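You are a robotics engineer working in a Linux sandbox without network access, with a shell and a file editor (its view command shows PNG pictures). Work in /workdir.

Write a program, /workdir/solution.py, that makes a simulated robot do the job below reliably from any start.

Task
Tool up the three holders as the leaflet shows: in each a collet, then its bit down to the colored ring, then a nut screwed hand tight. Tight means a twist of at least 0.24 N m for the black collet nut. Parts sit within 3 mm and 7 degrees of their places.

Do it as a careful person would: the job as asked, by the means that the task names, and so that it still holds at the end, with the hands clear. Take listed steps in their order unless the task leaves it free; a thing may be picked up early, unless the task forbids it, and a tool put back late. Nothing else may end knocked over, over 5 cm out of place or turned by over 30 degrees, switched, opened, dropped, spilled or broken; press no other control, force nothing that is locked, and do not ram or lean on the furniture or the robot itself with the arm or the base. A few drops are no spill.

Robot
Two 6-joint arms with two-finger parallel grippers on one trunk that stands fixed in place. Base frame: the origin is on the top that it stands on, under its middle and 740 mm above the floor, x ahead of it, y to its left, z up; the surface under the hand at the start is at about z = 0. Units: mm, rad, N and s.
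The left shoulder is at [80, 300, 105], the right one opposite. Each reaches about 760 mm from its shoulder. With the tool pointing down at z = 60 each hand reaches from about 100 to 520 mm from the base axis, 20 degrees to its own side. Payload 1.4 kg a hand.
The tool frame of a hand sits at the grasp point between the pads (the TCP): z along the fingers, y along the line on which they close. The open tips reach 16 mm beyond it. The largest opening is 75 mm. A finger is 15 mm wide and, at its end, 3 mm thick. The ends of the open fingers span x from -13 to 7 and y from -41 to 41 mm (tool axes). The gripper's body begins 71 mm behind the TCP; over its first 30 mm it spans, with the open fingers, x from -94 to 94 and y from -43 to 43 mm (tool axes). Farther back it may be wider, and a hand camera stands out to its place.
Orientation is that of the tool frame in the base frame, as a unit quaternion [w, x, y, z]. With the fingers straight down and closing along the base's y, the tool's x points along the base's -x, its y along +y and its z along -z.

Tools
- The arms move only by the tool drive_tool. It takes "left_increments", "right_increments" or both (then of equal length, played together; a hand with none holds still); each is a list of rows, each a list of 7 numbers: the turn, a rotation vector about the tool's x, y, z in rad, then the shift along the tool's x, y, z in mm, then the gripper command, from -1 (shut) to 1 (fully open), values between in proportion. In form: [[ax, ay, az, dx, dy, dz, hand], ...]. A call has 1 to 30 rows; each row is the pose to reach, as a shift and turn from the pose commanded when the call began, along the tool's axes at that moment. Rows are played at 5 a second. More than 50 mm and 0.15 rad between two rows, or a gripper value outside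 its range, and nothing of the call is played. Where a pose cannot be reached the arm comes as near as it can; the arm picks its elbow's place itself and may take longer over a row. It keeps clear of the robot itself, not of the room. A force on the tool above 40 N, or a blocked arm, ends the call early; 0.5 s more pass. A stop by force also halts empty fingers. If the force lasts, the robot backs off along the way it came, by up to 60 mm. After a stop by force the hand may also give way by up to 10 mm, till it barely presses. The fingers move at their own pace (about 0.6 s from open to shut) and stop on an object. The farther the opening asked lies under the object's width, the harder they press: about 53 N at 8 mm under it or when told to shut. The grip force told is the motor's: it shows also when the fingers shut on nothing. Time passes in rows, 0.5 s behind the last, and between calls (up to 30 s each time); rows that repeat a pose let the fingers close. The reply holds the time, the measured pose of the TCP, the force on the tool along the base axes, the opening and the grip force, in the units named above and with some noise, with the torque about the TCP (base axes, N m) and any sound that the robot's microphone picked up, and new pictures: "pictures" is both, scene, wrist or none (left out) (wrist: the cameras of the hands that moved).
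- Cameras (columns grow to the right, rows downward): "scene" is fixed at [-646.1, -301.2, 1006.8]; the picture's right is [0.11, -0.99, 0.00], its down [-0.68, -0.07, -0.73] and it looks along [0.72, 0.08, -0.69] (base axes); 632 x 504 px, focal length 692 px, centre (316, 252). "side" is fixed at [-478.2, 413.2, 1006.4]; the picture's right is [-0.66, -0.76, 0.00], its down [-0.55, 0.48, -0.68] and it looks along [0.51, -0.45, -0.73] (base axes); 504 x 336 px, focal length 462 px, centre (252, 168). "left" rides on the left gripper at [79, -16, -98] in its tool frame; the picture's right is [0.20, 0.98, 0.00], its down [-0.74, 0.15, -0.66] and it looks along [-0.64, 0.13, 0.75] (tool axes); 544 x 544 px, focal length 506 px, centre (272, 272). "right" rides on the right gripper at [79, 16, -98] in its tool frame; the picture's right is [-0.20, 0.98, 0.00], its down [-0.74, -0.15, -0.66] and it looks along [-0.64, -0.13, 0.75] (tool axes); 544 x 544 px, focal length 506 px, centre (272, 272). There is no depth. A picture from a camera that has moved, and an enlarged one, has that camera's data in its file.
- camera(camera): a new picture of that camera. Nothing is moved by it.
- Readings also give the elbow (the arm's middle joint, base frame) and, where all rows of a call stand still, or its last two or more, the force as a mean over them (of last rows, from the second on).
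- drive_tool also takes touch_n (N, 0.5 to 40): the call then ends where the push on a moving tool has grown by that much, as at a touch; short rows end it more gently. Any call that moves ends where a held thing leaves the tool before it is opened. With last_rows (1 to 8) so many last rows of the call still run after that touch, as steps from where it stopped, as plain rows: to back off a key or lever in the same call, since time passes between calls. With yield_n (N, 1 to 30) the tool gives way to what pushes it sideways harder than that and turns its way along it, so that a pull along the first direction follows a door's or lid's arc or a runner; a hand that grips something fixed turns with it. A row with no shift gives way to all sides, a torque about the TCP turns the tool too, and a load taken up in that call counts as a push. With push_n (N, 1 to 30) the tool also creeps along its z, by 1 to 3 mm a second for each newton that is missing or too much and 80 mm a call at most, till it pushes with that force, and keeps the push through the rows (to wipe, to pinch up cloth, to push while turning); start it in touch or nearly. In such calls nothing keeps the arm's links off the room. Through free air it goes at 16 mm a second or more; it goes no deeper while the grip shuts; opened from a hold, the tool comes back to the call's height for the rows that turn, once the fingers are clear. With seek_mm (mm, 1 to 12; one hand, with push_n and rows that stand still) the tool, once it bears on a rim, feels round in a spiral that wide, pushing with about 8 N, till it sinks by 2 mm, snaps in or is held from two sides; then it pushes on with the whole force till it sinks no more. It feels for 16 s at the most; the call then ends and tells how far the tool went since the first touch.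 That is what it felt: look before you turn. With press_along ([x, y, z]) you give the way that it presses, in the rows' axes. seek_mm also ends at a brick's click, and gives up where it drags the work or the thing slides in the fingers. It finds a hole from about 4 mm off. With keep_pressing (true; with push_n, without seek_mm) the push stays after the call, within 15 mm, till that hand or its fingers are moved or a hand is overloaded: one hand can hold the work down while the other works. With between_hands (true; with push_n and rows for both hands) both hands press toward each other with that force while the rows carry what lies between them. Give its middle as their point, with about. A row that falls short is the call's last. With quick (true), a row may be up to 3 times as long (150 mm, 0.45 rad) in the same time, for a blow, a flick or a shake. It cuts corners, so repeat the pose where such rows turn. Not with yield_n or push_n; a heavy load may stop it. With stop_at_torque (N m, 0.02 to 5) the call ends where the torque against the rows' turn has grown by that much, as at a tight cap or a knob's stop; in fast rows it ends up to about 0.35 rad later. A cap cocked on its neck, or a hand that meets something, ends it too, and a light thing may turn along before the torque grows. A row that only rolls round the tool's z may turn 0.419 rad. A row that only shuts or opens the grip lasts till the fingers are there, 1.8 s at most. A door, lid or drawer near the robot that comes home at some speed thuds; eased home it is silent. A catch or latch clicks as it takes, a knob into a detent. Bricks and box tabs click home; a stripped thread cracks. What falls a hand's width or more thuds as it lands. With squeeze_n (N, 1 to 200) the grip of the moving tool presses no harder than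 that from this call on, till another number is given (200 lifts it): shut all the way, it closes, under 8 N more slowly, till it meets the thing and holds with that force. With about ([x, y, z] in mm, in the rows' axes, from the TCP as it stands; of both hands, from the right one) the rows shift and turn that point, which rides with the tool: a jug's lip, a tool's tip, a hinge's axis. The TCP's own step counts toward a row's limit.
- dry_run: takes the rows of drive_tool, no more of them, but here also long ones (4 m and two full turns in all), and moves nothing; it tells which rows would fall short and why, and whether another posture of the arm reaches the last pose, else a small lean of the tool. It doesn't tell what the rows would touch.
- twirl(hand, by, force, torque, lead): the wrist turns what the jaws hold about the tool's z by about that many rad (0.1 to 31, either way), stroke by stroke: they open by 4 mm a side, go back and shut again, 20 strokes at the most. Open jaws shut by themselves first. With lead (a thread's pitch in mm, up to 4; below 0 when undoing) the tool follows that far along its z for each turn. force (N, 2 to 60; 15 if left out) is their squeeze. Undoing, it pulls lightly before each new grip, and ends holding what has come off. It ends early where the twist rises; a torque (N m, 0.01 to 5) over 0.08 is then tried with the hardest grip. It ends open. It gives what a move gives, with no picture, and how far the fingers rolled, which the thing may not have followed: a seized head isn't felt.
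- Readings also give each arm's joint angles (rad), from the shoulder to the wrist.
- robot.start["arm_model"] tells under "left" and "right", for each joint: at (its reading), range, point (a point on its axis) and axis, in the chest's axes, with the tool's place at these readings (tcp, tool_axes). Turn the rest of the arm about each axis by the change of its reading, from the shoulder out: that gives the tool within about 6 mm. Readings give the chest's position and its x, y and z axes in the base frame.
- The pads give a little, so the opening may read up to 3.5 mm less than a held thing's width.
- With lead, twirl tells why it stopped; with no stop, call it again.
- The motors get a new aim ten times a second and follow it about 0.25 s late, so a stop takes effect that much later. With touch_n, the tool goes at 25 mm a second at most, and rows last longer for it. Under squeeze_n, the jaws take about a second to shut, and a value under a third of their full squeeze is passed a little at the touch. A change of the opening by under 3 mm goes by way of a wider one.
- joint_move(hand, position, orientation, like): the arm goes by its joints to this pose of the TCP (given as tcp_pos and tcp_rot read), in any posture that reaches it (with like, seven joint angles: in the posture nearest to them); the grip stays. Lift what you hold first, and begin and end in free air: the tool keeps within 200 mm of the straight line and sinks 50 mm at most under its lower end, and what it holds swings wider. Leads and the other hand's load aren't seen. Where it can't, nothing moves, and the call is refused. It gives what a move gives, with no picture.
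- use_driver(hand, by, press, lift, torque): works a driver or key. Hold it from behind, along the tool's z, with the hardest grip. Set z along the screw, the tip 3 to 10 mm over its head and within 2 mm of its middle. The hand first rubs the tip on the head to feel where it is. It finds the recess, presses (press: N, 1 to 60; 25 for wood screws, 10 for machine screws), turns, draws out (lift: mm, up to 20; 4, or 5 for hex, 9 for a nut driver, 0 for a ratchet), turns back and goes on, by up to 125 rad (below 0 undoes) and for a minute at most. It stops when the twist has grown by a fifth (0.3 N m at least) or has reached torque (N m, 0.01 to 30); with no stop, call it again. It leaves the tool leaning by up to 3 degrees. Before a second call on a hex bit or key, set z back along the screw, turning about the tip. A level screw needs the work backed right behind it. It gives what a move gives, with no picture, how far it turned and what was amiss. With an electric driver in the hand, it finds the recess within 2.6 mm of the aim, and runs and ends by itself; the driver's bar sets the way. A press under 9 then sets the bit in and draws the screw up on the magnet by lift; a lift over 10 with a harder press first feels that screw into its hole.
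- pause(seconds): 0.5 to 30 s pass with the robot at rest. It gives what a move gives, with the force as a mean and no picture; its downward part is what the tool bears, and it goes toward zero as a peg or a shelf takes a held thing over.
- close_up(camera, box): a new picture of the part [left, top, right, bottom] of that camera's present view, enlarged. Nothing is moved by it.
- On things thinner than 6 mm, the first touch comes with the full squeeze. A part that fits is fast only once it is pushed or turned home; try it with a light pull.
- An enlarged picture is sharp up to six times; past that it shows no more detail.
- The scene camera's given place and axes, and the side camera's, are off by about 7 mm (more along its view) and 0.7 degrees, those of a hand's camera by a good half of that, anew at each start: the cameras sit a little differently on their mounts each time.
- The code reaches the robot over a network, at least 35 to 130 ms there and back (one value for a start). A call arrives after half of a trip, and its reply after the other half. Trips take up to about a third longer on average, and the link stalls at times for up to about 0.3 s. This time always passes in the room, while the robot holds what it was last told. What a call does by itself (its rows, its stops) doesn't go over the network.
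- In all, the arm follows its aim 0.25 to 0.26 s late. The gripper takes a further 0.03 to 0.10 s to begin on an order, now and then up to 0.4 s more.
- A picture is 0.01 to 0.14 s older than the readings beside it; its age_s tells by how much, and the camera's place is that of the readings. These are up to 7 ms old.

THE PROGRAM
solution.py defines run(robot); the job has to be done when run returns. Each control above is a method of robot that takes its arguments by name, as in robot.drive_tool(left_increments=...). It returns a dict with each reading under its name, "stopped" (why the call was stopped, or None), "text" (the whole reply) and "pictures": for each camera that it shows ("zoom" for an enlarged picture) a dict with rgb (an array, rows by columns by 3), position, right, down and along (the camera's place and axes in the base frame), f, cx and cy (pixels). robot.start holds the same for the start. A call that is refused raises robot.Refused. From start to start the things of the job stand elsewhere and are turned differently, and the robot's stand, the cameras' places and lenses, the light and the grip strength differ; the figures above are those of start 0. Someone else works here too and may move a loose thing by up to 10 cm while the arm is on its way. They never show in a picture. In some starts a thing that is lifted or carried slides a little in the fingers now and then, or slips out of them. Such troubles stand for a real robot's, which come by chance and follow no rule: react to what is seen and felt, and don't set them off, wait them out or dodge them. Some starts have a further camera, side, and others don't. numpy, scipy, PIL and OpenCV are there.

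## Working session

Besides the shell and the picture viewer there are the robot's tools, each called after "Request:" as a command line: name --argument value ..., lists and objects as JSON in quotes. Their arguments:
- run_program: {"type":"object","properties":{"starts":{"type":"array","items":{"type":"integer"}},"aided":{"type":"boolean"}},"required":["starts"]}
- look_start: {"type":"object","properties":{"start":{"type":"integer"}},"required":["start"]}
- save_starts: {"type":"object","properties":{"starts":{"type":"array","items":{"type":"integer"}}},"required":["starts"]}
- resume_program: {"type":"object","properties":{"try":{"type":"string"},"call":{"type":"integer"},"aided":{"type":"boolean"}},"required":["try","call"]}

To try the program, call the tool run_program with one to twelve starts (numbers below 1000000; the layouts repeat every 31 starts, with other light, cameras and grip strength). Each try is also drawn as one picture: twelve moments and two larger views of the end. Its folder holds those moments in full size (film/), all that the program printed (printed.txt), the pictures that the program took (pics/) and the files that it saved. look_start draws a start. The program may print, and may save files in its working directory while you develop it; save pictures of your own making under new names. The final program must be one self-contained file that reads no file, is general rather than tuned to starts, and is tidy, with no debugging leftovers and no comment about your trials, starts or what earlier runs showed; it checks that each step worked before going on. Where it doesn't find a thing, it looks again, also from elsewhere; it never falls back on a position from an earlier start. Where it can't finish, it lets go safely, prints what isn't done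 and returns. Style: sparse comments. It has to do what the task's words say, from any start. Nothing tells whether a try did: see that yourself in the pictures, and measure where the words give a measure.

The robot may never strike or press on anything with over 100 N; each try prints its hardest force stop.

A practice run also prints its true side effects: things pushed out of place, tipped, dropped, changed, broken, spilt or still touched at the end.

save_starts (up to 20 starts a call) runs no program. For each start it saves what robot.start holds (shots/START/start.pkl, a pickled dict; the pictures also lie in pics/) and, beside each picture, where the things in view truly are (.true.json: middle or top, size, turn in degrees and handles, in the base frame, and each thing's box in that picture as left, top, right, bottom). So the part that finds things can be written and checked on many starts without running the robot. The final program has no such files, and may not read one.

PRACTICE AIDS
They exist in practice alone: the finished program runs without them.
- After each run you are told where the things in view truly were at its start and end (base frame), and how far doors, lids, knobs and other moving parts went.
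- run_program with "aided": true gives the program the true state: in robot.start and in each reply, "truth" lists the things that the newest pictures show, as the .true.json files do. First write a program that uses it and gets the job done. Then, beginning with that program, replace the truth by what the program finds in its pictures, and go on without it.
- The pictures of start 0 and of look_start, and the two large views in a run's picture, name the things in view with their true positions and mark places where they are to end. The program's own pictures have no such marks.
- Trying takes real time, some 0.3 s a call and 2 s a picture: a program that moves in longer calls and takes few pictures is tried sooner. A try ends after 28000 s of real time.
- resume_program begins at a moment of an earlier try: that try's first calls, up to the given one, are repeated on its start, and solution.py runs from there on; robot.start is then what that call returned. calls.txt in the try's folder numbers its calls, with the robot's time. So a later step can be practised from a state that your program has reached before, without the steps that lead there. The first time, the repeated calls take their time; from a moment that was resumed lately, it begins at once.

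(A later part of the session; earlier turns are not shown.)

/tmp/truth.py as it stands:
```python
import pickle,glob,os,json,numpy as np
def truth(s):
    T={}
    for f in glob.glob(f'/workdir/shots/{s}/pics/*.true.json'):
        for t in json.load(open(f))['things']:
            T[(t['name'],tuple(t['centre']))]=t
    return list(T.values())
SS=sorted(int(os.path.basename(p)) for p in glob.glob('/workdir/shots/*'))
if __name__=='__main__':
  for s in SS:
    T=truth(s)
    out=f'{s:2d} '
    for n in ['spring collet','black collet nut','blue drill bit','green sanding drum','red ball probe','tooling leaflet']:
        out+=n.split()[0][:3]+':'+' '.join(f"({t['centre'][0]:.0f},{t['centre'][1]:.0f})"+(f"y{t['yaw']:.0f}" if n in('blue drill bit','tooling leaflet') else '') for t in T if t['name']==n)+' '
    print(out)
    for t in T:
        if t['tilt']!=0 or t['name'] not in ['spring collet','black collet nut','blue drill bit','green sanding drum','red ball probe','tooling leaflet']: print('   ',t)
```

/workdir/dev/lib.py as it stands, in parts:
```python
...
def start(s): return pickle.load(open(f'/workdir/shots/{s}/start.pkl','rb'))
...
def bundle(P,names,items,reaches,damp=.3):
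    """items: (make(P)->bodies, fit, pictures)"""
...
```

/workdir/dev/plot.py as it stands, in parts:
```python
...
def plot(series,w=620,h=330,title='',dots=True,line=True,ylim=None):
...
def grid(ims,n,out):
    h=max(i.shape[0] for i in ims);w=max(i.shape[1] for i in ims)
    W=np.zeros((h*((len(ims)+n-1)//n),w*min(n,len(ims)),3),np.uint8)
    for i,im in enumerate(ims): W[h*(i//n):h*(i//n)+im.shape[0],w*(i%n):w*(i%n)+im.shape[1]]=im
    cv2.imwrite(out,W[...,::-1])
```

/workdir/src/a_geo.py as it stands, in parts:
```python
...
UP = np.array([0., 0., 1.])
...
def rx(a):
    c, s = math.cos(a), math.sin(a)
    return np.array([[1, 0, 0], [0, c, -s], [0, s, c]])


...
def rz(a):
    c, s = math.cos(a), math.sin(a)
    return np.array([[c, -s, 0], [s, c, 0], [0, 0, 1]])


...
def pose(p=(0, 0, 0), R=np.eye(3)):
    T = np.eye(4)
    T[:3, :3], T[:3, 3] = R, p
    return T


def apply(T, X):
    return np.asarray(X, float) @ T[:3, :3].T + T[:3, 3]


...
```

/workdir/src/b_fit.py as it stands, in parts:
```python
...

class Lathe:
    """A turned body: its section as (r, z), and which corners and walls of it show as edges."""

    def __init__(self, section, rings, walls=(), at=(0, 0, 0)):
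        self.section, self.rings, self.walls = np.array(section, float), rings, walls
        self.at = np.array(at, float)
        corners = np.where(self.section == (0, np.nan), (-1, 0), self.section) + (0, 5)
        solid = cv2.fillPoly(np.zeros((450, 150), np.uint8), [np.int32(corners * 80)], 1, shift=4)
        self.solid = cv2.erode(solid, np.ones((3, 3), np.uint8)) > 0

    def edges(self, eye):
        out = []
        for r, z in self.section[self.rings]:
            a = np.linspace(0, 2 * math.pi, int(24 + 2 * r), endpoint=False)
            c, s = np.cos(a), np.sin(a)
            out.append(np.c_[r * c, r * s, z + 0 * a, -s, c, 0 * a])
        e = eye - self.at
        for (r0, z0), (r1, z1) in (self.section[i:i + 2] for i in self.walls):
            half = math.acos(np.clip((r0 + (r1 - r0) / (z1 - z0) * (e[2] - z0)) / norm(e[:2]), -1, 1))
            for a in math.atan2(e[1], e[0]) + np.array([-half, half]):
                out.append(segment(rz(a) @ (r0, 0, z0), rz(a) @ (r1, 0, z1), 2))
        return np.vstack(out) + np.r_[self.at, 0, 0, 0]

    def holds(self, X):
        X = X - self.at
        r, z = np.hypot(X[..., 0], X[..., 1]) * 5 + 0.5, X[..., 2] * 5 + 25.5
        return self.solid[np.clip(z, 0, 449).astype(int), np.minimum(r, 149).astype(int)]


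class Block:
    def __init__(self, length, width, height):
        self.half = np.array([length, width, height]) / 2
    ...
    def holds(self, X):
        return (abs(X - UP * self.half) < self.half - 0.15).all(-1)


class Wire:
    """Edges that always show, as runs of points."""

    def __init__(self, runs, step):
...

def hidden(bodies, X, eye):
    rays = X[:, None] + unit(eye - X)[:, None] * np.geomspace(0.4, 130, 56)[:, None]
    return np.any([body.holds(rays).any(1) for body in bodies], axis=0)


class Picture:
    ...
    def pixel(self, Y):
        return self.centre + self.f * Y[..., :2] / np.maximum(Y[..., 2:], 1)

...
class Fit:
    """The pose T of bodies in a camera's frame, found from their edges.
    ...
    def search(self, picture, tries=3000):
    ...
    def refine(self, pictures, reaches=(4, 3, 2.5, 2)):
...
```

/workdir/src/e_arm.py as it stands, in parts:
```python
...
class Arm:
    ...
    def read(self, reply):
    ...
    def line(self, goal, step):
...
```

View /workdir/v/a.png

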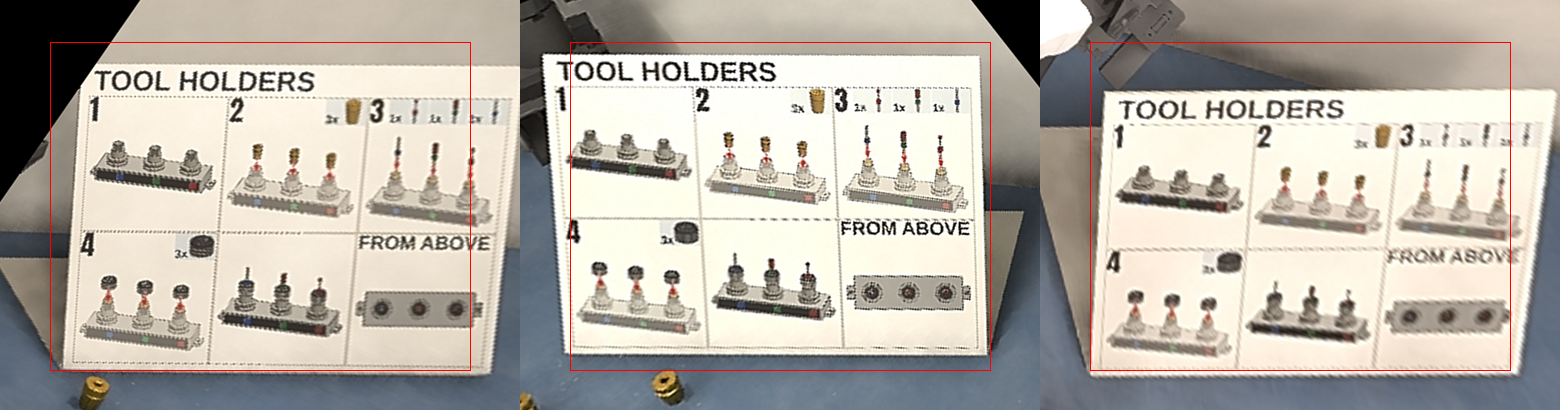

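```bash
cd /workdir/dev && cat > t7.py <<'E'
from lib import *
from truth import *
ims=[]
for s in (1,26,31):
    S=start(s);pic=Picture(S['pictures']['scene']);L=[t for t in truth(s) if 'leaflet' in t['name']][0]
    T=pose((*L['centre'][:2],0),rz(math.radians(L['yaw'])))
    u,v=np.meshgrid(np.arange(-260,260.),np.arange(330,-30,-1.))
    X=np.stack([u,-96.5+v*math.sin(.48),1+v*math.cos(.48)],-1)
    uv=pic.pixel(apply(inv(pic.pose)@T,X)).astype(np.float32)-.5
    im=cv2.remap(pic.rgb,uv,None,cv2.INTER_CUBIC);cv2.rectangle(im,(50,33),(470,330),(255,0,0));ims.append(im)
for s in (0,9,16,17,35,22):
    S=start(s);pic=Picture(S['pictures']['scene'])
    y,x=np.meshgrid(np.arange(1040,-1040,-4.),np.arange(1040,-400,-4.))
    uv=pic.pixel(apply(inv(pic.pose),np.stack([x,y,0*x],-1))).astype(np.float32)-.5
    im=cv2.remap(pic.rgb,uv,None,cv2.INTER_CUBIC)
    for k in range(-1000,1001,200):
        cv2.line(im,(260-k//4,0),(260-k//4,360),(255,255*(k!=0),0));cv2.line(im,(0,260-k//4),(520,260-k//4),(255,255*(k!=0),0))
    ims.append(im)
plot.grid(ims,3,'/workdir/v/a.png')
for s in SS: S=start(s);print(s,np.round(S['left_tcp_pos']),np.round(S['right_tcp_pos']),end=' | ')
E
python3 t7.py
```

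```text
0 [309. 293. 178.] [ 400. -293.  124.] | 1 [389. 220. 126.] [ 399. -292.  123.] | 3 [389. 219. 139.] [ 400. -292.  123.] | 5 [388. 217. 123.] [ 401. -292.  122.] | 6 [240. 461. 116.] [ 399. -292.  123.] | 7 [309. 293. 133.] [ 401. -293.  123.] | 8 [399. 292. 115.] [ 400. -293.  122.] | 9 [296. 373. 126.] [ 400. -292.  122.] | 10 [391. 219. 129.] [ 400. -294.  123.] | 11 [390. 218. 122.] [ 399. -293.  123.] | 12 [296. 374. 121.] [ 399. -293.  122.] | 13 [310. 293. 179.] [ 400. -292.  124.] | 14 [308. 294. 123.] [ 399. -293.  123.] | 15 [399. 292. 118.] [ 399. -293.  123.] | 16 [389. 219. 126.] [ 399. -293.  123.] | 17 [388. 217. 116.] [ 399. -292.  123.] | 18 [307. 293. 144.] [ 400. -293.  122.] | 19 [388. 219. 150.] [ 399. -292.  123.] | 20 [307. 293. 125.] [ 400. -293.  122.] | 21 [399. 292. 108.] [ 399. -293.  122.] | 22 [390. 217. 111.] [ 399. -292.  131.] | 23 [308. 293. 144.] [ 399. -292.  123.] | 24 [399. 292. 116.] [ 398. -292.  123.] | 25 [308. 293. 126.] [ 399. -292.  125.] | 26 [389. 219. 134.] [ 163. -534.  122.] | 27 [399. 292. 117.] [ 400. -293.  123.] | 28 [308. 293. 120.] [ 399. -293.  125.] | 29 [388. 218. 132.] [ 400. -292.  123.] | 30 [389. 217. 132.] [ 400. -294.  122.] | 31 [309. 293. 179.] [ 400. -293.  123.] | 32 [388. 220. 126.] [ 400. -292.  123.] | 33 [400. 292. 117.] [ 399. -292.  124.] | 35 [400. 299. 121.] [ 399. -293.  122.] | 36 [388. 217. 123.] [ 400. -292.  122.] | 64 [400. 293. 116.] [ 399. -292.  123.] | 66 [400. 297. 117.] [ 398. -293.  123.] | 67 [389. 217. 123.] [ 400. -292.  122.] | 
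```

View /workdir/v/a.png

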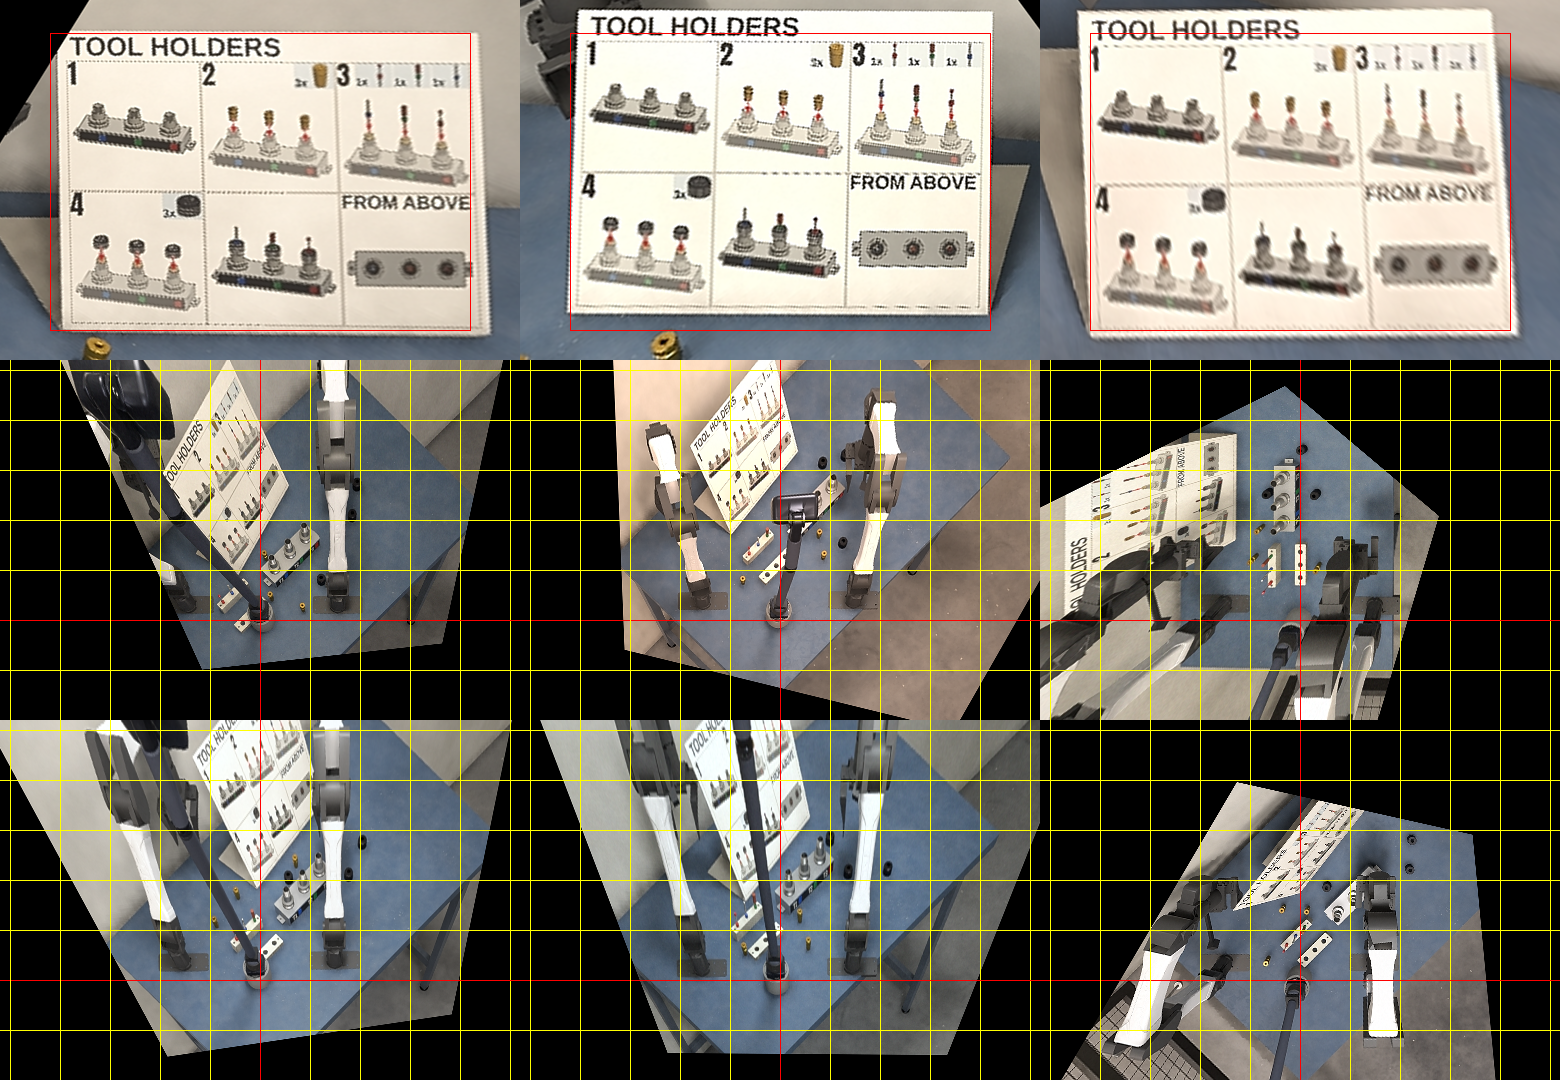

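```bash
cd /workdir/dev && cat > t7.py <<'E'
from lib import *
from truth import *
def sheet(P):
    a,b,v0,v1,v2,H=P['a'],P['b'],P['v0'],P['v1'],P['v2'],P['H']
    runs=[[(-210,0,0),(210,0,0),(210,0,H),(-210,0,H),(-210,0,0)]]+[[(-a,0,v),(a,0,v)] for v in(v0,v1,v2)]+[[(x,0,v0),(x,0,v2)] for x in(-a,-b,b,a)]
    return [Wire(runs,9.37)]
P=dict(a=202.,b=67.,v0=8.,v1=136.,v2=264.,H=297.)
items=[];out=[]
for s in SS:
  if s%31==5: continue
  S=start(s);L=[t for t in truth(s) if 'leaflet' in t['name']][0]
  T=pose((*L['centre'][:2],0),rz(math.radians(L['yaw'])))
  for cam in('scene','side'):
    if cam not in S['pictures']: continue
    pic=Picture(S['pictures'][cam])
    F=Fit(sheet(P),inv(pic.pose)@T@pose((0,-96.5,1),rx(-.5)),(0,0,150),np.diag([14,14,12,.03,.03,.03])).search(pic,20000).refine([pic])
    if F.score>.6:
        R=inv(T)@pic.pose@F.T;out.append([*R[:3,3],*apply(R,(0,0,297)),math.degrees(math.asin(R[1,2])),F.score]);items.append((sheet,F,[pic]))
out=np.array(out);print(len(out),np.median(out,0),out.std(0))
bundle(P,list(P),items,[3,2,2])
E
python3 t7.py
```

```text
55 [  -1.709 -101.342   16.5     -2.309   48.908  273.331   30.493    0.715] [ 9.779  9.056  9.024 10.369  9.685  9.102  0.554  0.092]
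3 0.716 0.57 3.133
2 0.701 0.57 1.402
2 0.711 0.58 0.534
{'a': (203.4, 0.05), 'b': (66.74, 0.03), 'v0': (9.82, 0.05), 'v1': (138.24, 0.08), 'v2': (269.07, 0.12), 'H': (301.26, 0.12)}
[0.83 0.67 0.85 0.73 0.71 0.75 0.64 0.72 0.81 0.64 0.81 0.64 0.66 0.63 0.86 0.66 0.74 0.68 0.86 0.85 0.71 0.7  0.67 0.62 0.75 0.76 0.77 0.71 0.62 0.65 0.7  0.69 0.64
 0.7  0.76 0.73 0.62 0.69 0.83 0.8  0.69 0.68 0.76 0.83 0.78 0.7  0.63 0.91 0.63 0.82 0.7  0.84 0.78 0.86 0.65]
```

```bash
cd /workdir && python3 - <<'E'
s=open('src/b_fit.py').read()
s=s.replace('''        return self.solid[np.clip(z, 0, 449).astype(int), np.minimum(r, 149).astype(int)]
''','''        return self.solid[np.clip(z, 0, 449).astype(int), np.minimum(r, 149).astype(int)]

    def distance(self, X):
        return from_cylinder(X - self.at, self.section[:, 0].max(), self.section[:, 1].min(), self.section[:, 1].max())
''')
s=s.replace('''class Lathe:''','''def from_cylinder(X, radius, bottom, top):
    out, over = np.hypot(X[..., 0], X[..., 1]) - radius, np.maximum(X[..., 2] - top, bottom - X[..., 2])
    return np.hypot(np.maximum(out, 0), np.maximum(over, 0)) + np.minimum(np.maximum(out, over), 0)


class Lathe:''')
s=s.replace("        corners = np.where(self.section == (0, np.nan), (-1, 0), self.section) + (0, 5)\n","        corners = self.section + np.where(self.section[:, :1] == 0, (-1, 26), (0, 26))\n")
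s=s.replace("np.zeros((450, 150), np.uint8)","np.zeros((550, 150), np.uint8)").replace("X[..., 2] * 5 + 25.5","X[..., 2] * 5 + 130.5").replace("np.clip(z, 0, 449)","np.clip(z, 0, 549)")
s=s.replace('''        return (abs(X - UP * self.half) < self.half - 0.15).all(-1)
''','''        return (abs(X - UP * self.half) < self.half - 0.15).all(-1)

    def distance(self, X):
        d = abs(X - UP * self.half) - self.half
        return norm(np.maximum(d, 0), axis=-1) + np.minimum(d.max(-1), 0)
''')
s=s.replace('''def hidden(bodies''','''class Card(Wire):
    """The leaflet: a sheet of six panels that leans back over its foot."""

    FACE = pose((0, -96, 7), rx(-math.pi / 6))

    def __init__(self):
        runs = [[(-210, 0, -3), (210, 0, -3), (210, 0, 297), (-210, 0, 297), (-210, 0, -3)]]
        runs += [[(-202.5, 0, v), (202.5, 0, v)] for v in (7, 135, 265)]
        runs += [[(x, 0, 7), (x, 0, 265)] for x in (-202.5, -66.5, 66.5, 202.5)]
        super().__init__([apply(self.FACE, run) for run in runs], 9)

    def holds(self, X):
        return self.distance(X) < -6

    def distance(self, X):
        x, y, z = np.moveaxis(X, -1, 0)
        section = np.maximum.reduce([apply(inv(self.FACE), X)[..., 1] * -1, y - 97, z - 265, y + z / 6 - 99, -101 - y])
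        ends = abs(x) - 210
        return np.hypot(np.maximum(section, 0), np.maximum(ends, 0)) + np.minimum(np.maximum(section, ends), 0) - 4


def hidden(bodies''')
open('src/b_fit.py','w').write(s)
E
cat > src/d_est.py.new <<'E'
E
rm src/d_est.py.new; grep -n "solid" src/b_fit.py
```

```text
22:        solid = cv2.fillPoly(np.zeros((550, 150), np.uint8), [np.int32(corners * 80)], 1, shift=4)
23:        self.solid = cv2.erode(solid, np.ones((3, 3), np.uint8)) > 0
41:        return self.solid[np.clip(z, 0, 549).astype(int), np.minimum(r, 149).astype(int)]
```

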